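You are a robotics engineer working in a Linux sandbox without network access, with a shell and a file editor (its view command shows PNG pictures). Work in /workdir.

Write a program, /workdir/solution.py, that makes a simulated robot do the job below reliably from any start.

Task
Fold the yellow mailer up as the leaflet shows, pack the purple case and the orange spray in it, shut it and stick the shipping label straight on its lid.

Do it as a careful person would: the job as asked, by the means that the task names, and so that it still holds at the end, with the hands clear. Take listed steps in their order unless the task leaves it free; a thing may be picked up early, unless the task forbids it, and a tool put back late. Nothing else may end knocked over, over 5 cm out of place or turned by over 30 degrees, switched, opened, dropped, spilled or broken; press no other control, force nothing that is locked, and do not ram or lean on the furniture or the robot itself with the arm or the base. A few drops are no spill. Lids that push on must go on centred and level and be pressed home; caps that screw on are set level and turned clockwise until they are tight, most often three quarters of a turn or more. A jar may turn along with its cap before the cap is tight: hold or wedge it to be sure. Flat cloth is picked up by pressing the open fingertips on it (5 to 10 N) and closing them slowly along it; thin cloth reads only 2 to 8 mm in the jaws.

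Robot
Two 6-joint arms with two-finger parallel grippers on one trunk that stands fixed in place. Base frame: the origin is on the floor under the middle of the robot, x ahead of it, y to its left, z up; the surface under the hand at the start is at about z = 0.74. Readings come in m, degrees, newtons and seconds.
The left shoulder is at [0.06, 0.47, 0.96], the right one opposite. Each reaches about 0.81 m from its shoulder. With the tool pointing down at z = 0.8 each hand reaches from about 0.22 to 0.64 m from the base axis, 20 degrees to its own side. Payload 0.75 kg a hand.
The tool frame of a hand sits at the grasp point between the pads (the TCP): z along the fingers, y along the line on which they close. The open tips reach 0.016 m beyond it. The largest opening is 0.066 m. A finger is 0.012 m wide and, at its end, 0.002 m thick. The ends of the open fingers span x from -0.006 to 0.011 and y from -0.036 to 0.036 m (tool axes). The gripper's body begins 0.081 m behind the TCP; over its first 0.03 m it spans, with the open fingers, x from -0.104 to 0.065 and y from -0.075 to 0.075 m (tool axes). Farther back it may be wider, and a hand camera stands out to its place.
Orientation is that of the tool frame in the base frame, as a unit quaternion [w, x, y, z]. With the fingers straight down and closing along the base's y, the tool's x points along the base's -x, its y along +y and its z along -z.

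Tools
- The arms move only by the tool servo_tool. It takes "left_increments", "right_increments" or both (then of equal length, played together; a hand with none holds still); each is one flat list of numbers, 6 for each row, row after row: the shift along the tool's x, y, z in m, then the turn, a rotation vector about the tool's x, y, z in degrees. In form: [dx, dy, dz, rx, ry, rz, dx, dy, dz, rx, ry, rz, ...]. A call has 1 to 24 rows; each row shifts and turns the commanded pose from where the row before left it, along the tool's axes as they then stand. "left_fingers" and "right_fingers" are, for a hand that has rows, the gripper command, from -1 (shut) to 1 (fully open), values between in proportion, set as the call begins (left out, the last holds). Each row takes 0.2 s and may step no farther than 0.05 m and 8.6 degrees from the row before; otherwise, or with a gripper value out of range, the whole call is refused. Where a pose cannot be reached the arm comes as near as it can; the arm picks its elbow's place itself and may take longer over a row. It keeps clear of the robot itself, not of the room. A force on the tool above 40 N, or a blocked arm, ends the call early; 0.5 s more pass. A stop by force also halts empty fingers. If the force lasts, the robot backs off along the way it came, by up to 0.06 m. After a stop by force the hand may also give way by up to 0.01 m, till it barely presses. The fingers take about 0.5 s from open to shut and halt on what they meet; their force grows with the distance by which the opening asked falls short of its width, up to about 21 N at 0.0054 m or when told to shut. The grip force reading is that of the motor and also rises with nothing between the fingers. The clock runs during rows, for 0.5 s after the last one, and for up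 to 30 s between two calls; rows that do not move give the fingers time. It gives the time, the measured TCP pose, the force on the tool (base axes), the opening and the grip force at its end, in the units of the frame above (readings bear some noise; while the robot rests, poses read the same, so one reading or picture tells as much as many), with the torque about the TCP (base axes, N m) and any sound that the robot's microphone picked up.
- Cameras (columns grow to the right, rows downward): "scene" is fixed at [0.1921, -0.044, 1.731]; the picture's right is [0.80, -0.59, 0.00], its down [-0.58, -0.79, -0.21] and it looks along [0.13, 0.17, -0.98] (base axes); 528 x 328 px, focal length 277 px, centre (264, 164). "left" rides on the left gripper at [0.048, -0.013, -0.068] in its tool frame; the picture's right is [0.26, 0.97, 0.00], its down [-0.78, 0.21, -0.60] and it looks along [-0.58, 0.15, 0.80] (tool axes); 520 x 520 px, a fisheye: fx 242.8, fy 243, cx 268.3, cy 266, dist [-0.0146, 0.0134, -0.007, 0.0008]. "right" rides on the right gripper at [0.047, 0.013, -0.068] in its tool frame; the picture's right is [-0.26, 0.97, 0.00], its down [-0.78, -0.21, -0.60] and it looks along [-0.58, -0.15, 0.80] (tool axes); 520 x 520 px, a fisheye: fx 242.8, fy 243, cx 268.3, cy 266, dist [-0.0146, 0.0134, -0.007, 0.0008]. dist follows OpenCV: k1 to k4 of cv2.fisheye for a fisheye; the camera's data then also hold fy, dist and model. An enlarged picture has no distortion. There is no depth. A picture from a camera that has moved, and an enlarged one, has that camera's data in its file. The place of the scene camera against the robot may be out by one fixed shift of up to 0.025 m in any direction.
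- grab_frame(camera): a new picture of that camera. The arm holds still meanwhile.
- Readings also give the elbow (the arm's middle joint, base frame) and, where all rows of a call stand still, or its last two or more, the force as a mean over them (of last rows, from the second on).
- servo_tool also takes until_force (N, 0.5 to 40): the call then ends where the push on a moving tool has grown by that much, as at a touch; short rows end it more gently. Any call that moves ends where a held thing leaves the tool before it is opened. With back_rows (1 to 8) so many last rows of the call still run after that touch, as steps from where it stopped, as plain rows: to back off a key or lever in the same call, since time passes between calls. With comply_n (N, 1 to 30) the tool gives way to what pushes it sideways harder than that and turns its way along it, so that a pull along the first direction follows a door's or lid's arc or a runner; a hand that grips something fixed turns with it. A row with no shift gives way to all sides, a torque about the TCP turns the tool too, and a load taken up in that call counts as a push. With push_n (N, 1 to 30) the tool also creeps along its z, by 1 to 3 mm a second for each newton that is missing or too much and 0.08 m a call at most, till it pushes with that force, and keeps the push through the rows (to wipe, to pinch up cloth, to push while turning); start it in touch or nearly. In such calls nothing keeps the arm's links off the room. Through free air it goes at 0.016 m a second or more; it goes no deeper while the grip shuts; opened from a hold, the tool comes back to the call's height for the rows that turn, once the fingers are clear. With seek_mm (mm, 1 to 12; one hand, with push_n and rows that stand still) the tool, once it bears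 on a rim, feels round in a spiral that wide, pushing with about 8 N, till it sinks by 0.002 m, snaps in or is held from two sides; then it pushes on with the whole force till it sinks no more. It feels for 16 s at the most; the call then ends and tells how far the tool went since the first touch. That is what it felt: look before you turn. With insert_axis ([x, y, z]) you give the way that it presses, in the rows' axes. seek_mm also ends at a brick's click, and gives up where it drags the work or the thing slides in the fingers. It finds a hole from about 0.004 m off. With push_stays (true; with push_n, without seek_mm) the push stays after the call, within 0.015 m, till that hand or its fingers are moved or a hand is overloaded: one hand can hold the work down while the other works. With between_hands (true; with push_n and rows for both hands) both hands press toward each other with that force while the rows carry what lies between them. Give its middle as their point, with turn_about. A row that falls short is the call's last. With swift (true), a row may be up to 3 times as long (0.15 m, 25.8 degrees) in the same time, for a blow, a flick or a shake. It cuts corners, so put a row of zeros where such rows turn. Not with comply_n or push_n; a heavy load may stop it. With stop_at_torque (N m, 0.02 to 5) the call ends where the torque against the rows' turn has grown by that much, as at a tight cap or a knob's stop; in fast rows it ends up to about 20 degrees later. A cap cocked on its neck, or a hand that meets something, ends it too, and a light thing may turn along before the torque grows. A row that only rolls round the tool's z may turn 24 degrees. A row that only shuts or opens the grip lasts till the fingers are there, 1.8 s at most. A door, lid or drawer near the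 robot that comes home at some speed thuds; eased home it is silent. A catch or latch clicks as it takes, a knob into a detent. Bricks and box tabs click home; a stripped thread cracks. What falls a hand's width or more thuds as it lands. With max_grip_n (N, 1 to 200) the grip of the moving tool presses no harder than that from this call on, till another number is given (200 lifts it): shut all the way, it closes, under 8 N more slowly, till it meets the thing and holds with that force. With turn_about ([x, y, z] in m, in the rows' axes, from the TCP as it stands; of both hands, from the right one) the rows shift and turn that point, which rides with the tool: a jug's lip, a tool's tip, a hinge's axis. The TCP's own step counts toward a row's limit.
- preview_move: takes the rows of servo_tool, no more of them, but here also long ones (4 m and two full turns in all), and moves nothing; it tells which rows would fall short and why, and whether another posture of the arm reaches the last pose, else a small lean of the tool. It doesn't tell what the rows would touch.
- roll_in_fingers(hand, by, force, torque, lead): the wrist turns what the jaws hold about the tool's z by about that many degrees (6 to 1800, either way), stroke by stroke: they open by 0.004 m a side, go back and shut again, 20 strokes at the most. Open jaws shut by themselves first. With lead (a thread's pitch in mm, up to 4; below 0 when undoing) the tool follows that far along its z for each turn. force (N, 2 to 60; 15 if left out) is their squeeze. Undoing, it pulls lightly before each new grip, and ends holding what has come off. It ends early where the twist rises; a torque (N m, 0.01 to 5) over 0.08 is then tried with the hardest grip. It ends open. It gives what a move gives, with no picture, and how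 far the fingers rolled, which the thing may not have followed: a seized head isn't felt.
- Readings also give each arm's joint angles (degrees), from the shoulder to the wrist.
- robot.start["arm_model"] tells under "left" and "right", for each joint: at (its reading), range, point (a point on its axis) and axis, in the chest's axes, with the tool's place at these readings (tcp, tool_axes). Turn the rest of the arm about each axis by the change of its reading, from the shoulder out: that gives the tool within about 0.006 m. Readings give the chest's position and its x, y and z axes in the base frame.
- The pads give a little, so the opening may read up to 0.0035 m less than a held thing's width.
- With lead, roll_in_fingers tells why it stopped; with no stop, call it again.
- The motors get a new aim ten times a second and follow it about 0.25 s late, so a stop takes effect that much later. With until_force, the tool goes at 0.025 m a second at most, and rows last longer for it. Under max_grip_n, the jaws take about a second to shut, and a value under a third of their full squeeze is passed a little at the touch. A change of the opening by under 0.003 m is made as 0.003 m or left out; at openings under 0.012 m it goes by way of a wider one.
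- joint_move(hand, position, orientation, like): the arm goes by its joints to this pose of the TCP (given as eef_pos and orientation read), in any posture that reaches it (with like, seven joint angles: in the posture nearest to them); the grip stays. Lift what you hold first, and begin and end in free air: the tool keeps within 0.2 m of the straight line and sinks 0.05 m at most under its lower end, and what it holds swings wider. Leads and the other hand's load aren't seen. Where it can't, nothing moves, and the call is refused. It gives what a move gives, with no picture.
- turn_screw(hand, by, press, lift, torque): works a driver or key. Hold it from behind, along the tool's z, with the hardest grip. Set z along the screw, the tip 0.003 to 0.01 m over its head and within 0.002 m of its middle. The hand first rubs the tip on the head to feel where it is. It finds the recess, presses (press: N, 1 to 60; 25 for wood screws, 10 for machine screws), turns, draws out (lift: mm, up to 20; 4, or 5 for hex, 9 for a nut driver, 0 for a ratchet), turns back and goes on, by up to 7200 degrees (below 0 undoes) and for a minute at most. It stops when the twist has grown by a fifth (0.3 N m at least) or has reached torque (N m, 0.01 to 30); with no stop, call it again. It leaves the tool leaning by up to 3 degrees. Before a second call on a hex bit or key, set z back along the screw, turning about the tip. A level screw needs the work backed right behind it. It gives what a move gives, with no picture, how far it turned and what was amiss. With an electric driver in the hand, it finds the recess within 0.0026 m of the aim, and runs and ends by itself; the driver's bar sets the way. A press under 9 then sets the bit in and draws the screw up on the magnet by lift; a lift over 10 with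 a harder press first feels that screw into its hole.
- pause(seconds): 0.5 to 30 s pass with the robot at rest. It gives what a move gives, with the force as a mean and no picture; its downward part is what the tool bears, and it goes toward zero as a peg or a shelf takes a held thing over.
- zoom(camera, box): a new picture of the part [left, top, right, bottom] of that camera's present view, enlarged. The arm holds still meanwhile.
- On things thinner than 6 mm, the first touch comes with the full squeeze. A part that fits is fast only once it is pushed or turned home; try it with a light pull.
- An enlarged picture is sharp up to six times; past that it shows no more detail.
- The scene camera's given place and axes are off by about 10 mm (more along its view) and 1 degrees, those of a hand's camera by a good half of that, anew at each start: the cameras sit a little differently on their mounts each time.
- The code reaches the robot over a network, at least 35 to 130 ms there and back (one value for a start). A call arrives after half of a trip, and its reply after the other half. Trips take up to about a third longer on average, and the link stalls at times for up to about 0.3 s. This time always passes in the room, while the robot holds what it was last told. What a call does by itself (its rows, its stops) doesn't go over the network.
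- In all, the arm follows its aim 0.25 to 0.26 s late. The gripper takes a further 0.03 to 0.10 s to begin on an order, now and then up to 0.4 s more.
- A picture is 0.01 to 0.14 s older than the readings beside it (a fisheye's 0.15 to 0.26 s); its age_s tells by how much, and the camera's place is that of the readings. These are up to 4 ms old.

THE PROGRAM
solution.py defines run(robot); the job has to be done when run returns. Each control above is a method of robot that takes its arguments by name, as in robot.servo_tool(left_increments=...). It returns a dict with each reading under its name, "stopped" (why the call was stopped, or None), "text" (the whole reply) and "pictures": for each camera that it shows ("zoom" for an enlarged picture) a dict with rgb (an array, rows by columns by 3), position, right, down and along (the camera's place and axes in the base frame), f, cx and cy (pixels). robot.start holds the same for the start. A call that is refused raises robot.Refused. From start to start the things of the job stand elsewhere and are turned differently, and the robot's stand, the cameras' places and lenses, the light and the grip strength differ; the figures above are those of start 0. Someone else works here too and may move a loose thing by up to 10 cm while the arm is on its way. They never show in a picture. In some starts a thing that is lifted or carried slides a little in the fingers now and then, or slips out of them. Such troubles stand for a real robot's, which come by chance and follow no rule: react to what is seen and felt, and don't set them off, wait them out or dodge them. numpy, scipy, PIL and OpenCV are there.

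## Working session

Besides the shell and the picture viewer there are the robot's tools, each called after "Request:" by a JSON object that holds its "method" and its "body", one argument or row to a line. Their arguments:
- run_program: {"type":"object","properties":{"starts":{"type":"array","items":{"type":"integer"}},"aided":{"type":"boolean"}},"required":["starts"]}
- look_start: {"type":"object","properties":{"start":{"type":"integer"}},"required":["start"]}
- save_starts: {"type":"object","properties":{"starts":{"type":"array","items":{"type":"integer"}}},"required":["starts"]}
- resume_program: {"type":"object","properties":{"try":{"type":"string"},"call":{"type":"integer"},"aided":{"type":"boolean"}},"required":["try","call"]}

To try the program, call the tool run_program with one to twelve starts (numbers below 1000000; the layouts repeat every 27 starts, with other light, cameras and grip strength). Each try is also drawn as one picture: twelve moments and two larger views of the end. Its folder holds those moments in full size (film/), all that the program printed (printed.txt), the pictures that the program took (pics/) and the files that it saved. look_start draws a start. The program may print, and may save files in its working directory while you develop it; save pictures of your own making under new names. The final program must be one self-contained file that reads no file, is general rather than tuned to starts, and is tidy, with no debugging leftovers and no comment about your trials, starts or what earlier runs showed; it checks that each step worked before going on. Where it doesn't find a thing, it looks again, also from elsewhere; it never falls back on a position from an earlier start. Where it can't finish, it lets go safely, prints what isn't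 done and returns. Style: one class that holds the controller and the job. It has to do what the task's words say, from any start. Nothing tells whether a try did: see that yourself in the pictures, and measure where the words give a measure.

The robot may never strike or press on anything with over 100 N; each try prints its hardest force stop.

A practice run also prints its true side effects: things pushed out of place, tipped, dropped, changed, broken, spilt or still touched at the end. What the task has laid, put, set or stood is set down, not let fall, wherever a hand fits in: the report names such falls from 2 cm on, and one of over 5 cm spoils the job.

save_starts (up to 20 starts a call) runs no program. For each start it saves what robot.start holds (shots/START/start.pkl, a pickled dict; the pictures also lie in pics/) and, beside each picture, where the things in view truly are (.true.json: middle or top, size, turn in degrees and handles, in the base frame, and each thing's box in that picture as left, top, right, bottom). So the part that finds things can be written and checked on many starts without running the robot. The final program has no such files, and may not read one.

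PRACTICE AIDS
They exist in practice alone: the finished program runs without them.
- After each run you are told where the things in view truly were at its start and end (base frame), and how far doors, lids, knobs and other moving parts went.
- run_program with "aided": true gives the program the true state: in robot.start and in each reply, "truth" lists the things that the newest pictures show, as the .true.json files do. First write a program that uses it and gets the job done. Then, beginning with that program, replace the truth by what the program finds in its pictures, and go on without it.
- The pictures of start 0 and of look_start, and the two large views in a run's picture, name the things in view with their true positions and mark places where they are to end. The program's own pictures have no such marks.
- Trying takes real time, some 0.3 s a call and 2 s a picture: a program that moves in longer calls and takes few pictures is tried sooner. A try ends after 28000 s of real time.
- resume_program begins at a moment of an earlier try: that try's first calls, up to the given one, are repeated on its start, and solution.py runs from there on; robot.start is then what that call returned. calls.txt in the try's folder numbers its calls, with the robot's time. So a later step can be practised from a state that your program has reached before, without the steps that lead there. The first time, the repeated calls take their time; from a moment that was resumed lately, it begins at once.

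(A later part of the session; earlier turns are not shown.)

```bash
        return self.at(point, aim(side * (wall * swing - 90), dip, side * roll))

    def sweep_ear(self, side, wall, approach):
        """Sweep an ear round its crease with a fingertip, low down, to about upright."""
        self.move(side, self.at_ear(side, wall, *approach[0]), self.at_ear(side, wall, *approach[1]),
                  opening=0, step=18, free=True)
        self.move(side, *[self.at_ear(side, wall, *spot) for spot in approach[2:] + [(28, 31, -5), (34, 8, 8)]], step=8)

    def overfold_ear(self, side, wall):
        self.move(side, self.at_ear(side, wall, 33, -14, 18), self.at_ear(side, wall, 29, -30, 24), step=8)
        self.wait(8)
        self.move(side, self.at_ear(side, wall, 34, 0, 15), self.at_ear(side, wall, 34, 25, 5),
                  self.at_ear(side, wall, 40, 65, 0, 52, 55), step=12)

    def fold_left_ears(self):
        """Fold both left ears in; for the front one the second finger backs the wall."""
        approach = [(-48, 70, -15, 45, 45), (-45, 36, -15, 45), (-20, 42, -15, 48), (12, 43, -12)]

        def fork(inward, outward, height=22, pad=13):
            axes = aim(-93, 45)
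            return self.at((inward - 59, 85 + outward, height), axes, pad * np.sign(axes[0, 1]))

        self.sweep_ear(LEFT, 1, approach)
        self.overfold_ear(LEFT, 1)
        self.move(LEFT, self.at((-30, 185, 60), aim(-90, 52, -45)), self.at((-100, 180, 50), aim(-80, 52, -45)), free=True)
        self.sweep_ear(LEFT, -1, approach)
        self.move(LEFT, fork(32, 9, pad=0), step=8)
        self.move(LEFT, fork(32, 9), opening=26, step=4)
        self.move(LEFT, fork(20, 9), fork(20, -6), fork(25, -16), fork(26, -36), step=8)
        self.wait(8)
        self.move(LEFT, fork(25, -16), fork(24, 15), fork(24, 60, 50), step=12)
        self.move(LEFT, self.at((-12, 170, 85), aim(-90, 55)), opening=30, free=True)
        self.look({"front": 88, "back": 87, (LEFT, "front ear"): 86, (LEFT, "back ear"): 80})

    def fold_right_ears(self):
        """Fold both right ears in while the left hand presses the locked left wall down."""
        tip, axes = self.aimed(LEFT)
        self.grip(RIGHT, 30)
        self.move(LEFT, (tip - [0, 0, 11], axes), step=6)
        self.back_off(RIGHT, 50)
        self.move(RIGHT, self.at((0, -170, 100), aim(90, 52, 10)), free=True)
        self.look({"front": 90, "back": 90, (RIGHT, "front ear"): -15, (RIGHT, "back ear"): -20})
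        for wall, approach in ((1, [(-32, 60, -15, 55, 60), (-30, 40, -15, 50), (-20, 42, -15, 48), (12, 43, -12)]),
                               (-1, [(-32, 60, 5, 55, 60), (-30, 40, 5), (-15, 42, 0), (12, 43, -5)])):
            self.sweep_ear(RIGHT, wall, approach)
            self.overfold_ear(RIGHT, wall)
            self.move(RIGHT, self.at((0, -170, 100), aim(90, 52, 10)), free=True)
        self.move(LEFT, (tip, axes), step=4)
        self.look({(RIGHT, "front ear"): 85, (RIGHT, "back ear"): 85})

    # ------------------------------------------------------------------ side walls

    def crease_left_side(self):
        """Hold the left flap down and roll the tray over it, so that the flap springs up afterwards."""
        at, holder, front = self.at, aim(-90, 55), min(92, self.fold("front"))
        crease = np.array([0, 88, 1.5])
        spot = self.on((RIGHT, "front ear"), -92, -115, {(RIGHT, "front ear"): 0}) - crease

        def ear(roll, back=0):
            axes = rx(-roll) @ ry(front - 90) @ aim(90, 32 - roll / 4)
            return at(crease + rx(-roll) @ spot - back * axes[:, 2], axes)

        self.move(LEFT, at((-12, 141, 20), holder), opening=30, free=True)
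        self.move(LEFT, at((-12, 141, -2), holder), step=5)
        self.move(RIGHT, at((-27, -150, 50), aim(82, 47)), at((-40, -180, 95), aim(85, 40)), ear(0, 45), ear(0),
                  opening=66, free=True)
        self.grip(RIGHT, 0)
        self.move(RIGHT, *map(ear, np.linspace(5, 52, 10)))
        self.wait(6)
        self.move(RIGHT, *map(ear, np.linspace(47, 30, 4)))
        self.move(LEFT, at((-12, 175, 50), holder), at((-12, 250, 100), holder))
        self.move(RIGHT, *map(ear, np.linspace(25, 0, 6)))
        self.grip(RIGHT, 30)
        self.move(RIGHT, ear(0, 45), at((-30, -150, 110), aim(85, 45)), free=True)
        self.look({"front": front, "back": self.fold("back"), (LEFT, "outer"): 26, (RIGHT, "front ear"): -15})

    @staticmethod
    def side_axes(side, dip):
        """Jaws that straddle a side wall."""
        return aim(-90, dip, 90) if side == LEFT else ry(-15) @ aim(90, dip, -90)

    def under_flap(self, side, angle, dip, overlap=24, gap=0, lift=0):
        """Shut fingers under the free end of a side flap that stands at an angle."""
        y = 88 + 134 * cos(angle) - overlap * cos(dip) + (13 + gap) * sin(dip)
        z = 1.5 + 134 * sin(angle) - overlap * sin(dip) - (13 + gap) * cos(dip)
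        return self.at((-4, side * y, z + lift), self.side_axes(side, dip))

    def bend_over(self, side):
        """Bend the upright flap over the ears, opening the jaws round it."""
        def bend(angle, opening=0):
            radius = np.interp(angle, [0, 90], [38, 42])
            y, z = 86 - radius * sin(angle) + 3 * cos(angle), 66 + radius * cos(angle) + 3 * sin(angle)
            return self.at((-4, side * y, z), self.side_axes(side, np.interp(angle, [0, 50], [62, 70])), side * opening / 2)

        self.move(side, *map(bend, (10, 20, 30, 40)), step=15)
        for opening in (16, 32, 48):
            self.move(side, bend(40, opening), opening=opening)
        self.move(side, *[bend(angle, 48) for angle in (50, 60, 70, 80, 90)], step=15)

    def lock_side(self, side):
        """Push the inner wall down, pinch it to the outer wall and rock till its tabs click home."""
        def straddle(y, z, dip, pad=0):
            return self.at((-4, side * y, z), self.side_axes(side, dip), side * pad)

        self.move(side, *[straddle(92, z, dip, -24) for z, dip in ((52, 72), (44, 76), (36, 80), (28, 84))], step=4)
        for opening, *spot in ((33, 73, 23, 87), (21, 79, 18, 91), (0, 82, 14, 92)):
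            self.move(side, straddle(*spot), step=4)
            self.grip(side, opening)
            if opening:
                self.grip(side, opening + 3)
        for dip in (82, 95) * 5:
            if "click" in self.heard:
                break
            self.move(side, straddle(89.5 - self.opening(side) / 2, 14, dip), step=2, swivel=2)
        self.move(side, straddle(85, 14, 90), swivel=2)
        if self.opening(side) > 14:
            raise RuntimeError(f"the {NAME[side]} side wall did not lock")
        for name in ("outer", "top", "inner", "front ear", "back ear"):
            self.belief[FOLD[side, name]] = 90

    def close_left_side(self):
        """Raise the left flap, roll it over the ears and lock it; the right hand keeps the back upright."""
        at, holder, first = self.at, aim(86, 60), self.fold((LEFT, "outer"))
        back, splay = self.fold("back"), .7 * self.fold((RIGHT, "back ear"))
        if first < 18:
            raise RuntimeError("the left flap lies too low to get under it")

        def ear(angle, short=0):
            axes = ry(90 - angle) @ aim(90 + splay / 2, 40)
            spot = self.on((RIGHT, "back ear"), 95, -112, {"back": angle, (RIGHT, "back ear"): splay})
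            return at(spot - short * axes[:, 2], axes)

        self.move(RIGHT, at((-12, -70, 90), holder), at((-12, -61, 22), holder), opening=16, free=True)
        self.move(RIGHT, at((-12, -61, -4), holder), step=5)
        self.travel(LEFT, at((-4, 245, 75), self.side_axes(LEFT, 40)), opening=0, roll=150)
        self.move(LEFT, self.under_flap(LEFT, first, 38, -4, 2), self.under_flap(LEFT, first, 38, 14, 2), free=True)
        self.move(LEFT, *[self.under_flap(LEFT, a, np.interp(a, [30, 90], [38, 62]), np.interp(a, [25, 45], [14, 24]))
                          for a in np.linspace(first, 92, 9)], step=15)
        self.bend_over(LEFT)
        self.move(RIGHT, at((-12, -70, 90), holder), at((0, -150, 110), aim(85, 45)), free=True)
        self.move(RIGHT, ear(back, 55), ear(back), opening=40, free=True)
        self.grip(RIGHT, 0)
        self.move(RIGHT, *map(ear, np.linspace(back, 93, 4)))
        self.lock_side(LEFT)

    def close_right_side(self):
        """Lift the tray by its left wall, lower it with the right flap on the right hand, and lock that."""
        tip, axes = self.aimed(LEFT)
        spot, axes_in_mailer = self.in_mailer(tip), rz(-self.place[2]) @ axes
        self.belief[PLACE] = 390, max(90, self.place[1] - 40), 0

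        def carried(lift):
            return self.at(spot + [0, 0, lift], axes_in_mailer, edge=0)

        def under(angle, lift=0):
            return self.under_flap(RIGHT, angle, np.interp(angle, [20, 90], [34, 62]), np.interp(angle, [0, 30], [18, 24]), 0, lift)

        self.move(RIGHT, self.at((-20, -200, 170), aim(90, 45, -30)), self.at((-4, -290, 190), aim(90, 40, -50)), free=True)
        self.move(LEFT, (tip + [0, 0, 100], axes), carried(130), free=True)
        self.move(RIGHT, self.under_flap(RIGHT, 0, 34, -20, 6, 130), self.under_flap(RIGHT, 0, 34, 18, 6, 130),
                  step=15, free=True)
        shares = np.linspace(0, 1, 10)[1:]
        self.move_both([carried(130 * (1 - k)) for k in shares], [under(60 * k, 130 * (1 - k)) for k in shares],
                       step=30, swivel=8)
        self.move(RIGHT, *map(under, (68, 76, 84, 92)), step=15)
        self.bend_over(RIGHT)
        self.lock_side(RIGHT)
        for side in HANDS:
            self.grip(side, 28)
        for side in HANDS:
            self.back_off(side, 90)
        self.move(RIGHT, self.at((-20, -170, 170), aim(90, 60, -50)))
        for side in HANDS:
            self.park(side)
        self.look({"lid": self.fold("lid")})

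E
cat > 5_pack.py <<'E'
    # ------------------------------------------------------------------ packing

    def blob(self, mask, grid, least):
        """Positions of the largest patch of a plan view's mask, if it has so many square millimetres."""
        mask = cv2.morphologyEx(mask.astype(np.uint8), cv2.MORPH_OPEN, np.ones((5, 5), np.uint8))
        count, labels, stats, _ = cv2.connectedComponentsWithStats(mask)
        if count < 2 or stats[1:, cv2.CC_STAT_AREA].max() < least:
            return None
        return grid[labels == 1 + stats[1:, cv2.CC_STAT_AREA].argmax()][:, :2]

    @staticmethod
    def rectangle(patch):
        """Middle, direction of the long side, length and width of a patch."""
        middle, size, angle = cv2.minAreaRect(patch.astype(np.float32))
        return np.array(middle), wrap(angle + 90 * (size[0] < size[1]), 180), max(size), min(size)

    def find_case(self, view, near, reach, base):
        grid, pixels = self.plan_view(view, near, base + 13, reach)
        hue, saturation, value = (self.sample(channel, pixels) for channel in view["hsv"])
        patch = self.blob((hue > 245) & (hue < 315) & (saturation > .15) & (value > 60), grid, 4000)
        if patch is not None:
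            middle, direction, length, width = self.rectangle(patch)
            if 100 < length < 135 and 48 < width < 80:
                return middle, direction

    def find_spray(self, view, near, reach, base):
        """The spray's middle and the direction of its cap: the grey body lies next to the orange."""
        grid, pixels = self.plan_view(view, near, base + 17, reach)
        hue, saturation, value = (self.sample(channel, pixels) for channel in view["hsv"])
        cap = self.blob((hue > 8) & (hue < 33) & (saturation > .3) & (value > 110), grid, 300)
        if cap is None or len(cap) > 1800:
            return None
        directions, pose = np.arange(0, 360, 3), self.camera_pose(view)

        def colours(across):
            strip = np.array([(-behind, across, 0) for behind in range(28, 76, 4)])
            spots = np.array([strip @ rz(d).T for d in directions]) + [*cap.mean(0), base + 17]
            return np.stack([self.sample(view["rgb"][..., k].astype(float), self.project(view, pose, spots), 1)
                             for k in range(3)], -1)

        score = 0
        for across in (-1, 1):
            body, beside = colours(10 * across), colours(27 * across)
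            grey = (np.ptp(body, axis=-1) < .25 * body.max(-1)) & (body.max(-1) > 80)
            score += np.sqrt((grey * np.minimum(np.linalg.norm(body - beside, axis=-1), 60)).mean(1))
        score = sum(np.roll(score, k) for k in range(-3, 4))
        direction = directions[score.argmax()]
        return cap.mean(0) - 32 * np.array([cos(direction), sin(direction)]), direction

    def find_item(self, finder):
        """Look for an item from above the left of the mat, then from elsewhere."""
        for camera, spot, heading in ((LEFT, (40, 260, 190), 0), (SCENE, None, 0), (LEFT, (120, 330, 190), -20),
                                      (LEFT, (-60, 330, 190), 0), (LEFT, (-20, 110, 220), -90), (LEFT, (-20, -40, 220), -70)):
            near = self.at(spot or (60, 200, 0), LEVEL)[0]
            if camera == LEFT:
                self.travel(LEFT, self.at(spot, aim(heading, 85)), opening=66)
            view = self.photograph(camera, near + [[x, y, 0] for x in (-250, 250) for y in (-280, 280)])
            found = finder(view, near, 280, MAT)
            if found:
                return found
        raise RuntimeError("an item is nowhere to be seen")

    def above(self, middle, direction, height):
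        """Left fingers straight down at a point, closing across a direction."""
        reach = bearing(middle[1] - 470, middle[0] - 60)
        axes = upright(reach + wrap(direction - reach, 180))
        return np.array([*middle, MAT + height]) - 3.5 * axes[:, 0], axes

    def pick(self, finder, width, depth):
        """Take an item, looking again from close above it; gives whether it is in the fingers."""
        middle, direction = self.find_item(finder)
        self.travel(LEFT, self.above(middle, direction, 150), opening=66)
        for _ in range(4):
            self.move(LEFT, self.above(middle, direction, 75), free=True)
            found = finder(self.photograph(LEFT), middle, 170, MAT)
            if not found:
                return False
            settled = np.linalg.norm(found[0] - middle) < 8 and abs(wrap(found[1] - direction, 180)) < 10
            middle, direction = found
            if settled:
                break
            self.travel(LEFT, self.above(middle, direction, 110))
        self.move(LEFT, self.above(middle, direction, depth + 32), free=True)
        self.move(LEFT, self.above(middle, direction, depth), step=10, free=True)
        self.grip(LEFT, 0)
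        self.grip(LEFT, 0)
        if abs(self.opening(LEFT) - width) > 5:
            self.grip(LEFT, 66)
        self.move(LEFT, self.above(middle, direction, 130), step=20, free=True)
        return abs(self.opening(LEFT) - width) < 5

    def pack(self, finder, width, depth, base):
        """Set an item down in the middle of the mailer, on what lies `base` high there."""
        def over(height, y=0):
            return self.at((-2, y, height), upright(-90))

        for _ in range(4):
            if not self.pick(finder, width, depth):
                continue
            self.travel(LEFT, over(150, 190))
            self.move(LEFT, over(120), over(base + depth + 12), step=20, free=True)
            if abs(self.opening(LEFT) - width) < 5:
                self.move(LEFT, over(base + depth - 1), step=4)
            self.grip(LEFT, min(66, width + 14))
            self.move(LEFT, over(130), step=15, free=True)
            self.grip(LEFT, 66)
            found = finder(self.photograph(LEFT), self.place, 110, MAT + base)
            if found and (abs(self.in_mailer([*found[0], MAT])[:2]) < (35, 40)).all():
                return
        raise RuntimeError("an item did not get into the mailer")

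    def pack_case(self):
        self.pack(self.find_case, 55, 6, 3)

    def pack_spray(self):
        self.pack(self.find_spray, 34, 11, 25)

    # ------------------------------------------------------------------ the lid

    def hold(self, side, dip=45):
        """Press two fingertips on the top of a side wall."""
        def spot(y, z):
            return self.at((-22, side * y, z), aim(-side * 90, dip), edge=7)

        self.travel(side, spot(150, 140), opening=56)
        self.move(side, spot(85, 80), free=True)
        self.move(side, spot(85, 66), spot(91, 47), step=4)

    def unhold(self, side):
        self.move(side, *[self.at((-22, side * y, z), aim(-side * 90, 45), edge=7) for y, z in ((86, 70), (95, 90), (190, 150))])

    @staticmethod
    def on_lid(angle, up, inward, y):
        """A point so far along the lid and inward of it, the lid being raised by an angle in all."""
        return np.array([59 + up * cos(angle) - inward * sin(angle), y, 64.5 + up * sin(angle) + inward * cos(angle)])

    def lid_angle(self):
        return self.fold("back") + self.fold("lid")

    def fold_tuck(self):
        """Bend the tuck flap half way: its spring will keep the lid shut."""
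        self.park(LEFT)
        self.look({"lid": self.fold("lid"), "tuck": 0})
        self.hold(RIGHT)
        lid = self.lid_angle()

        def pinch(angle, y=53):
            return self.at(self.on_lid(lid, 115 + 42 * cos(angle), 42 * sin(angle), y), ry(-lid - angle) @ aim(-90, 0, 90))

        self.travel(LEFT, pinch(0, 170), opening=44)
        self.move(LEFT, pinch(0), free=True)
        self.grip(LEFT, 0)
        self.move(LEFT, *map(pinch, np.linspace(10, 112, 11)))
        self.move(LEFT, *map(pinch, np.linspace(102, 58, 5)))
        self.grip(LEFT, 40)
        self.move(LEFT, pinch(58, 170))
        self.park(LEFT)
        self.look({"lid": lid - 90, "tuck": 53})

    def fold_wing(self, side):
        """Twist a wing in the slot of the jaws, then squeeze it against the lid to set its crease."""
        wing = (side, "wing")

        def slot(angle, out=6):
            dip = np.interp(angle, [0, 30, 60, 85, 105], [30, 40, 42, 30, 14])
            point = self.on_lid(lid, 62 + (out - 6) * np.tan(np.radians(dip)), out * sin(angle), side * (77 + out * cos(angle)))
            return self.at(point, ry(90 - lid) @ rz(side * angle) @ aim(-side * 90, dip))

        def fork(inward, y):
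            return self.at(self.on_lid(lid, 68, inward, side * y), ry(90 - lid) @ aim(-side * 90, np.interp(y, [60, 110], [20, 30])))

        lid = self.lid_angle()
        self.travel(side, slot(0, 80), opening=40)
        self.move(side, slot(0), free=True)
        self.grip(side, 6)
        self.move(side, *map(slot, np.linspace(10, 105, 11)))
        self.wait(6)
        self.move(side, *map(slot, np.linspace(96, 60, 5)))
        self.grip(side, 24)
        self.move(side, slot(60, 70))
        self.travel(side, fork(50, 150), opening=44)
        self.look({"lid": lid - 90, wing: 56})
        lid = self.lid_angle()
        self.move(side, fork(10, 145), fork(10, 108), free=True)
        self.move(side, fork(12, 92), fork(14, 78), fork(14, 64), step=5)
        self.grip(side, 36)
        self.move(side, fork(14, 23), step=6)
        self.grip(side, 22)
        self.wait(8)
        self.grip(side, 66)
        self.move(side, fork(30, 23), step=5)
        self.move(side, fork(30, 110), fork(30, 170))
        self.park(side)
        self.unhold(-side)
        self.look({"lid": lid - 90, wing: 95, "tuck": self.fold("tuck")})

    def fold_left_wing(self):
        self.fold_wing(LEFT)

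    def fold_right_wing(self):
        self.hold(LEFT)
        self.fold_wing(RIGHT)

    def shut_lid(self):
        """Close the lid with one fingertip while the other bends the tuck flap in behind the front wall."""
        first, tuck, opening = self.lid_angle(), self.fold("tuck"), 46

        def fork(lid, bend, y=-42):
            """The pose, and where on the lid the upper fingertip is."""
            dip = np.interp(lid, [70, 140], [3, 40])
            fingers = ry(np.interp(lid, [70, 140], [70, -3])) @ [0, cos(dip), -sin(dip)]
            down, up, gaps = np.interp(bend, [55, 100], [25, 29]), 90, np.full(2, 1.5)
            normals = np.array([[sin(a), 0, -cos(a)] for a in (lid, lid + bend)])
            for _ in range(20):
                upper = self.on_lid(lid, up, -gaps[0], 0)
                lower = self.on_lid(lid, 115 + down * cos(bend) + gaps[1] * sin(bend), down * sin(bend) - gaps[1] * cos(bend), 0)
                span = upper - lower
                span[1] = -(span @ fingers) / fingers[1]
                up -= opening - np.linalg.norm(span)
                axes = along(fingers, -span)
                gaps = 1.5 + 5 * abs(normals @ axes[:, 0])
            return self.at((upper + lower) / 2 + [0, y, 0], axes), up, y + span[1] / 2

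        def swing(lids, bends):
            self.move(RIGHT, *[fork(lid, bend)[0] for lid, bend in zip(lids, bends)], step=12, free=True)

        _, up, y = fork(162, 112)

        def top(lid, width, rise=0):
            return self.at(self.on_lid(lid, up, -1.5, y) + [0, 0, rise], aim(90, 45), -width / 2, 8.5)

        self.hold(LEFT, 35)
        self.travel(RIGHT, fork(first - 14, tuck, -130)[0], opening=opening)
        swing([first - 14], [tuck])
        lids = np.linspace(first - 8, 100, 7)
        swing(lids, np.interp(lids, [first, 100], [tuck, 88]))
        lids = np.linspace(105, 135, 7)
        swing(lids, np.interp(lids, [100, 130], [88, 118]))
        swing([139, 143, 147, 151], [118] * 4)
        self.move(RIGHT, fork(154, 118)[0], fork(158, 116)[0], fork(162, 112)[0], step=12)
        self.unhold(LEFT)
        self.move(RIGHT, top(164, opening), step=6)
        self.move(RIGHT, top(165, 64), opening=64, step=6)
        self.move(RIGHT, top(170, 64), top(175, 64), top(180, 64), top(180, 64, -6), step=5)
        self.wait(3)
        self.move(RIGHT, top(180, 64, 100), step=12)
        self.park(RIGHT)
        self.look({"lid": 90, "tuck": 90})
        if self.lid_angle() < 175:
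            raise RuntimeError("the lid is not shut")

    # ------------------------------------------------------------------ the label

    def find_label(self, view, near, reach, height):
        """Middle and direction of a white patch of the label's size with no white around it."""
        grid, pixels = self.plan_view(view, near, height, reach)
        _, saturation, value = (self.sample(channel, pixels, 1) for channel in view["hsv"])
        white = cv2.morphologyEx(((saturation < .2) & (value > 125)).astype(np.uint8), cv2.MORPH_CLOSE, np.ones((7, 7), np.uint8))
        white = cv2.morphologyEx(white, cv2.MORPH_OPEN, np.ones((3, 3), np.uint8))
        count, labels = cv2.connectedComponents(white)
        for number in range(1, count):
            patch = grid[labels == number][:, :2]
            if len(patch) > 2300:
                middle, direction, length, width = self.rectangle(patch)
                if 70 < length < 92 and 42 < width < 60:
                    return middle, direction

    def stick_label(self):
        """Peel the label by its free end, lay it on the bare half of the lid and press it on."""
        at, tacker = self.at, aim(-90, 60)
        for spot in ((0, -280, 190), (-40, -360, 200), (60, -200, 200)):
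            pose = at(spot, aim(20, 80))
            self.travel(RIGHT, pose, opening=66)
            found = self.find_label(self.photograph(RIGHT), pose[0], 200, FEEDER)
            if found:
                break
        else:
            raise RuntimeError("the label was not found")
        middle, direction = found

        def jaws(dip):
            return along(aim(65, dip)[:, 2], [0, 0, 1])

        def corner(x, z, dip=12, short=0):
            axes = rz(direction) @ jaws(dip)
            return [*middle, FEEDER] + rz(direction) @ [x - 30, -8, z] - axes @ [3.5, 0, short], axes

        def laid(z, short=0):
            return at([-30, -28, 66 + z] - short * jaws(20)[:, 2], jaws(20))

        self.travel(RIGHT, corner(0, 70, 25, 30), opening=30)
        self.move(RIGHT, corner(0, 0, 12, 45), free=True)
        self.move(RIGHT, corner(0, 0), step=12, free=True)
        self.grip(RIGHT, 0)
        self.move(RIGHT, corner(3, 12), corner(10, 35), corner(20, 70), step=5)
        self.travel(LEFT, at((10, 110, 170), tacker), opening=30)
        self.move(RIGHT, laid(75), laid(30), free=True)
        self.move(RIGHT, laid(8), step=4, free=True)
        self.move(LEFT, at((15, 10, 110), tacker), at((15, -12, 76), tacker, edge=8), free=True)
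        self.move(LEFT, at((15, -12, 58), tacker, edge=8), step=4)
        self.grip(RIGHT, 10)
        self.move(RIGHT, laid(10, 40), step=4)
        self.move(RIGHT, laid(30, 100), laid(90, 130))
        self.move(LEFT, at((15, -12, 80), tacker, edge=8))
        presser = upright(-90, 0, -10)
        for x, y in ((22, -3), (22, -20), (22, -37), (-22, -37), (-22, -20), (-22, -3)):
            self.move(LEFT, at((x, y, 76), presser), opening=22)
            self.move(LEFT, at((x, y, 58), presser), at((x, y, 58), presser), at((x, y, 76), presser), step=6)
        self.move(LEFT, at((-10, 60, 150), presser), opening=66, free=True)
        found = self.find_label(self.photograph(LEFT), self.place, 90, MAT + 65)
        self.park(LEFT)
        if not found or abs(wrap(found[1] - self.place[2], 180)) > 6:
            raise RuntimeError("the label is not straight on the lid")

    # ------------------------------------------------------------------ the job

    def steps(self):
        return [self.calibrate, self.slide_out, self.crease_front, self.crease_back, self.square_up,
                self.raise_front, self.raise_back, self.lean_lid, self.fold_left_ears, self.crease_left_side,
                self.close_left_side, self.fold_right_ears, self.close_right_side, self.pack_case, self.pack_spray,
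                self.fold_tuck, self.fold_left_wing, self.fold_right_wing, self.shut_lid, self.stick_label]

    def work(self):
        steps = self.steps()
        for number, step in enumerate(steps):
            try:
                step()
            except (RuntimeError, self.robot.Refused) as trouble:
                print(f"Stopped: {trouble}. Not done:", ", ".join(s.__name__.replace("_", " ") for s in steps[number:]))
                return
        print("The mailer is folded, packed, shut and labelled.")


def run(robot):
    MailerJob(robot).work()
E
python3 - <<'P'
s=open('1_head.py').read()
s=s.replace('''

def sin(angle):''','''
# Poses from which each hand looks at the flat blank: x, y, z, heading, dip and roll.
SURVEY = {LEFT: [(0, 150, 190, -60, 80, 0), (-40, 200, 130, -40, 55, 0), (140, 200, 130, -110, 50, 0),
                 (90, 90, 140, -70, 50, -70), (30, 170, 140, -85, 55, 70), (60, 80, 140, -170, 80, 0),
                 (150, 110, 130, -30, 75, -60)],
          RIGHT: [(0, -150, 190, 60, 75, 0), (-30, -190, 140, 45, 50, 0), (120, -170, 140, 105, 50, 0),
                  (60, -90, 140, 75, 45, 70), (20, -150, 150, 85, 55, -70), (0, -80, 140, 160, 75, 0),
                  (20, -60, 130, 60, 55, -40)]}


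def sin(angle):''',1)
open('1_head.py','w').write(s)
P
cat > ../dev.py <<'E'

# ======== dev harness (not part of the final program)
import pickle, os, time, re
np.set_printoptions(precision=1,suppress=True,linewidth=200)
SHORT={'front':'F','back':'B','lid':'lid','tuck':'tuck'}; TRUE={'front wall':'front','back wall':'back','lid':'lid','tuck flap':'tuck'}
for _s in HANDS:
    for _k,_v,_t in(('front ear','fe','front ear'),('back ear','be','back ear'),('wing','w','lid wing'),('outer','o','outer wall'),('top','t','wall top'),('inner','i','inner wall')):
        SHORT[_s,_k]=NAME[_s][0].upper()+_v; TRUE[NAME[_s]+' '+_t]=(_s,_k)
class Dev(MailerJob):
    def __init__(s,robot):
        super().__init__(robot); s.n=0; s.log=[]; s.things={t['name']:t for t in robot.start.get('truth',[])}; s.off=None; s.live={}; s.out=open('dev.txt','w'); s.stage=''
    def say(s,*a): print(*a,file=s.out,flush=True)
    def call(s,control,**kw):
        r=super().call(control,**kw); s.n+=1; s.live={t['name']:t for t in r.get('truth',[])}; s.things.update(s.live)
        if control in('grab_frame','zoom'): s.seen={**getattr(s,'seen',{}),**s.live}
        else: s.seen={}
        s.log.append(dict(n=s.n,stage=s.stage,control=control,r={k:v for k,v in r.items() if k!='pictures'},goal=dict(s.goal),command=dict(s.command)))
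        if r.get('stopped') or 'out of reach' in r['text']: s.say(s.n,'STOP',r['stopped'],*[l for l in r['text'].split('\n') if 'out of reach' in l])
        return r
    def truth(s,T):
        return {TRUE[n[14:]]:t['now'] for n,t in T.items() if n[14:] in TRUE}
    def tplace(s):
        t=s.things.get('yellow mailer')
        return None if t is None else np.array([*np.array(t['centre'][:2])*1e3,wrap(t['yaw']+90,180)])
    def play(s,tracks,openings,free):
        super().play(tracks,openings,free); o=f'{s.n} {s.stage}'
        for h in tracks:
            o+=f' {NAME[h][0]}{s.in_mailer(s.pose(h)[0]).round().astype(int)} e{(s.pose(h)[0]-s.aimed(h)[0]).round().astype(int)}{"f" if free else ""} F{np.round(s.reading[NAME[h]+"_ft_force"]).astype(int)} op{s.opening(h):.0f}'
        A=s.truth(s.live); old=getattr(s,'shown',{}); ch={k:v for k,v in A.items() if abs(v-old.get(k,0))>1.5}; s.shown={**old,**ch}
        if s.off is not None: o+=f' M{s.tplace()+s.off-s.place}'+(f' tilt{s.things["yellow mailer"]["tilt"]}' if s.things["yellow mailer"]["tilt"] else '')
        s.say(re.sub(r'\[ +','[',re.sub(' +',' ',o)),*[f'{SHORT[k]}={v:.0f}' for k,v in ch.items()],*[l for l in s.heard.split('\n') if 'heard' in l])
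    def photograph(s,camera,points=None):
        v=super().photograph(camera,points); s.log[-1]['view']={k:x for k,x in v.items() if k not in('hsv','yellow','green')}; s.log[-1]['belief']=s.belief.copy(); return v
    def update(s,loose,still=False):
        s.log and s.log[-1].update(prior=(s.belief.copy(),s.doubt.copy(),dict(loose),still,len(s.views)))
        t=time.process_time(); ok=super().update(loose,still); A=s.truth(getattr(s,'seen',{})); P=s.tplace()
        s.log and s.log[-1].update(post=s.belief.copy(),true=(P,A))
        if still and P is not None: s.off=s.place-P
        s.say(s.n,'LOOK',s.stage,f'{s.agreement(s.belief):.2f}' if ok else 'FAIL',f'{time.process_time()-t:.1f}s',s.place,*(['err',s.place-P-(0 if still else s.off)] if P is not None else []),
              *[f'{SHORT[k]}={s.fold(k):.0f}'+(f'/{A[k]:.0f}' if k in A else '') for k in CREASES if k in loose or abs(s.fold(k)-A.get(k,s.fold(k)))>4])
        return ok
    def steps(s):
        steps=super().steps(); names=[f.__name__ for f in steps]; R=globals().get('RESUME'); first=0
        if R:
            d=pickle.load(open(f'/workdir/runs/{R[0]}/snap_{R[1]}.pkl','rb')); s.__dict__.update(d); first=names.index(R[1])
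        last=names.index(globals().get('LAST') or names[-1])
        def wrapped(f):
            def g():
                s.stage=f.__name__; pickle.dump({k:v for k,v in s.__dict__.items() if k not in('robot','log','out')},open(f'snap_{s.stage}.pkl','wb')); s.say('==',s.stage,'from call',s.n)
                try: f()
                except RuntimeError as e: s.say('TROUBLE',s.n,e); raise
            g.__name__=f.__name__; return g
        return [wrapped(f) for f in steps[first:last+1]]
def run(robot):
    j=Dev(robot)
    try: j.work()
    finally: pickle.dump(j.log,open('log.pkl','wb'))
E
cat > ../dry2.py <<'E'
"dry run of the job over layouts with a perfect robot: reach, joint ranges, clearances to the room. dry2.py [starts] [-v stage]"
import sys,glob,json,pickle,numpy as np,geo
exec(''.join(open(f).read() for f in sorted(glob.glob('/workdir/src/[0-9]_*.py'))))
class Dry(MailerJob):
    def __init__(s,n,check=True):
        st=pickle.load(open(f'/workdir/shots/{n}/start.pkl','rb')); s.T={t['name']:t for f in glob.glob(f'/workdir/shots/{n}/pics/*.true.json') for t in json.load(open(f))['things']}
        super().__init__(type('R',(),dict(start=st,Refused=KeyError))); s.M0=np.array(s.T['yellow mailer']['centre'][:2]); s.room=geo.room(s.M0); s.op={1:66,-1:66}; s.rep={}; s.check=check; s.ends=[]; s.overview=None
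        s.items={k:s.T[k] for k in('purple case','orange spray')}; s.k=0
    def make_view(s,camera,picture): return dict(camera=camera)
    def photograph(s,camera,points=None): return dict(camera=camera)
    def search(s,reach): s.belief[:3]=[*s.M0*1e3,0]; return s.belief
    def update(s,loose,still=False): return True
    def find_mat_end(s,v): return s.M0[0]*1e3+317
    def find_case(s,v,near,reach,base): t=s.T['purple case']; return (s.place[:2],90) if base>MAT else (np.array(t['centre'][:2])*1e3,t['yaw']+90)
    def find_spray(s,v,near,reach,base): t=s.T['orange spray']; return (s.place[:2],90) if base>MAT else (np.array(t['centre'][:2])*1e3,t['yaw']+90)
    def find_label(s,v,near,reach,h): return (s.M0*1e3+[110,-312],0) if h==FEEDER else (s.place[:2],0)
    def joints(s,side): return np.clip(s.goal[side],LOWEST,HIGHEST) if hasattr(s,'goal') else super().joints(side)
    def opening(s,side): return {'pack_case':55,'pack_spray':34}.get(s.stage,10)
    def wait(s,t): pass
    def lead(s,side,q): return 0*q
    def learn_trail(s,*a): pass
    def note(s,k,v):
        if v<s.rep.get((s.stage,k),(1e9,))[0]: s.rep[s.stage,k]=(v,s.k)
    def send(s,queue,openings):
        s.op.update(openings); s.heard='click'; s.k+=1
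        for i,cmd in enumerate(queue):
            for h,q in cmd.items():
                n=NAME[h][0]; d=abs(q-s.command[h]).max(); w=s.links(h,q); r=606-np.linalg.norm(w[2]-w[0])
                if d>20: s.note(n+'.jump',-d)
                if r<14: s.note(n+'.reach',r)
                for j,m in((1,HIGHEST[1]-q[1]+2),(2,156-q[2]),(3,175-abs(q[3])),(4,q[4]-8),(4,124-q[4])):
                    if m<8: s.note(f'{n}.q{j+1}',m)
            s.command.update(cmd)
            if s.check and(i%2==0 or i==len(queue)-1):
                H={}
                for h in HANDS: p,R=s.true_pose(h,s.command[h]); H[NAME[h]]=geo.hand(NAME[h],p*1e-3,R,s.op[h]*1e-3,s.command[h])
                for (h,part,ob),v in geo.clear(H,{},s.room,.008,s.items).items():
                    if not(part[0]=='f' and ob in('board','table','label')): s.note(f"{h}.{part.rstrip('+-')}/{ob.rstrip('01234567+-')}",v*1e3)
        for h in queue[-1]:
            if abs(s.goal[h][5])>175: s.note(NAME[h][0]+'.clamp',170-abs(s.goal[h][5]))
            s.ends.append((s.stage,h,s.command[h]))
        if s.stage==VERB: print(s.k,{NAME[h][0]:np.round(s.goal[h]).astype(int).tolist() for h in queue[-1]})
    def pick(s,f,w,d): s.items.pop('purple case' if w>50 else 'orange spray',0); return super().pick(f,w,d)
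    def work(s):
        for f in s.steps():
            s.stage=f.__name__; s.k=0
            try: f()
            except RuntimeError as e: s.rep[s.stage,'FAIL '+str(e)]=(0,s.k+1); break
VERB=sys.argv[sys.argv.index('-v')+1] if '-v' in sys.argv else ''
if __name__=='__main__':
    R={}
    for n in [int(a) for a in sys.argv[1:] if a.isdigit()] or range(27):
        j=Dry(n); j.work()
        for k,v in j.rep.items(): R.setdefault(k,[]).append((v[0],n,v[1]))
    order=[f.__name__ for f in j.steps()]
    for st in order:
        o=[f"{k[1]}={min(v)[0]:.0f}@{min(v)[2]}["+','.join(str(x[1]) for x in sorted(v)[:4])+('+' if len(v)>4 else '')+']' for k,v in R.items() if k[0]==st]
        if o: print(st,*o)
E
cd /workdir && time python3 dry2.py 0 3 8 10 13 21 24
```

```text
calibrate l.q3=-10@10[24,3,13,0] l.q5=6@10[0] r.reach=10@1[13,3] l.clamp=-6@13[3] FAIL the right hand cannot reach that far=0@6[8,10,21] r.q5=8@4[24,13]
slide_out r.q5=5@4[24,13]
crease_front r.mount/platform=3@5[24,13,3,0] l.q2=7@6[0] r.reach=5@2[3] r.q2=4@5[3] r.f/platform=-4@10[24,13] r.rail/platform=4@10[24,13] r.body/platform=-7@5[24,13]
crease_back r.mount/platform=0@2[13,24,0] FAIL the right hand cannot reach that far=0@1[3] r.reach=14@1[24] r.q2=5@2[24] l.q3=6@3[24]
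square_up r.f/platform=3@1[13,24] l.mount/platform=-0@4[13,24] r.q5=7@1[24]
raise_front r.body/feeder=2@3[24,13,0] r.wrist/feeder=7@3[24,0,13] l.cam/r mount=2@8[0,13,24] r.cam/feeder=7@1[13,24]
raise_back r.cam/board=7@2[0,13,24] l.q2=7@10[0,13] r.cam/feeder=2@2[13,24] r.body/feeder=-6@2[13,24] r.wrist/feeder=3@2[13,24]
lean_lid r.cam/board=7@1[0,13,24] r.cam/feeder=2@1[13,24] r.body/feeder=-6@1[13,24] r.wrist/feeder=3@1[13,24]
fold_left_ears r.cam/board=7@1[0,13,24] l.q3=1@6[24,0,13] r.cam/feeder=2@1[13,24] r.body/feeder=-6@1[13,24] r.wrist/feeder=3@1[13,24]
crease_left_side r.cam/board=7@1[0,13,24] r.cam/feeder=-0@3[24,13] r.body/feeder=-6@1[13,24] r.wrist/feeder=3@1[13,24] FAIL the right hand cannot reach that far=0@5[24]
close_left_side l.clamp=-70@4[0,13] r.cam/feeder=4@12[0,13]
fold_right_ears r.cam/feeder=1@3[0,13] r.q5=7@7[0,13] r.rail/feeder=-1@11[13]
close_right_side r.clamp=-77@3[0,13] l.rail/r rail=-2@15[0,13]
fold_right_wing r.reach=12@7[0,13] r.q2=7@7[0,13]
stick_label r.q3=-2@3[13,0] r.q4=6@9[0,13] l.f/r f=6@12[0,13] r.wrist/platform=4@3[13]
real	0m36.545s
user	0m36.332s
sys	0m0.163s
```

```bash
cd /workdir && ls && wc -l src/*.py dev.py dry2.py
```

```text
__pycache__
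b.sh
cal0.pkl
dev.py
dry.py
dry2.py
e.py
e_proto.py
geo.py
kin.py
lib0.py
lib1.py
lib2.py
lib3.py
pics
pr.sh
pv.py
r.sh
runs
shots
solution.py
src
start0
tmp
tools.py
vis.py
  173 src/1_head.py
  197 src/2_arm.py
  250 src/3_see.py
  383 src/4_fold.py
  335 src/5_pack.py
   57 dev.py
   58 dry2.py
 1453 total
```

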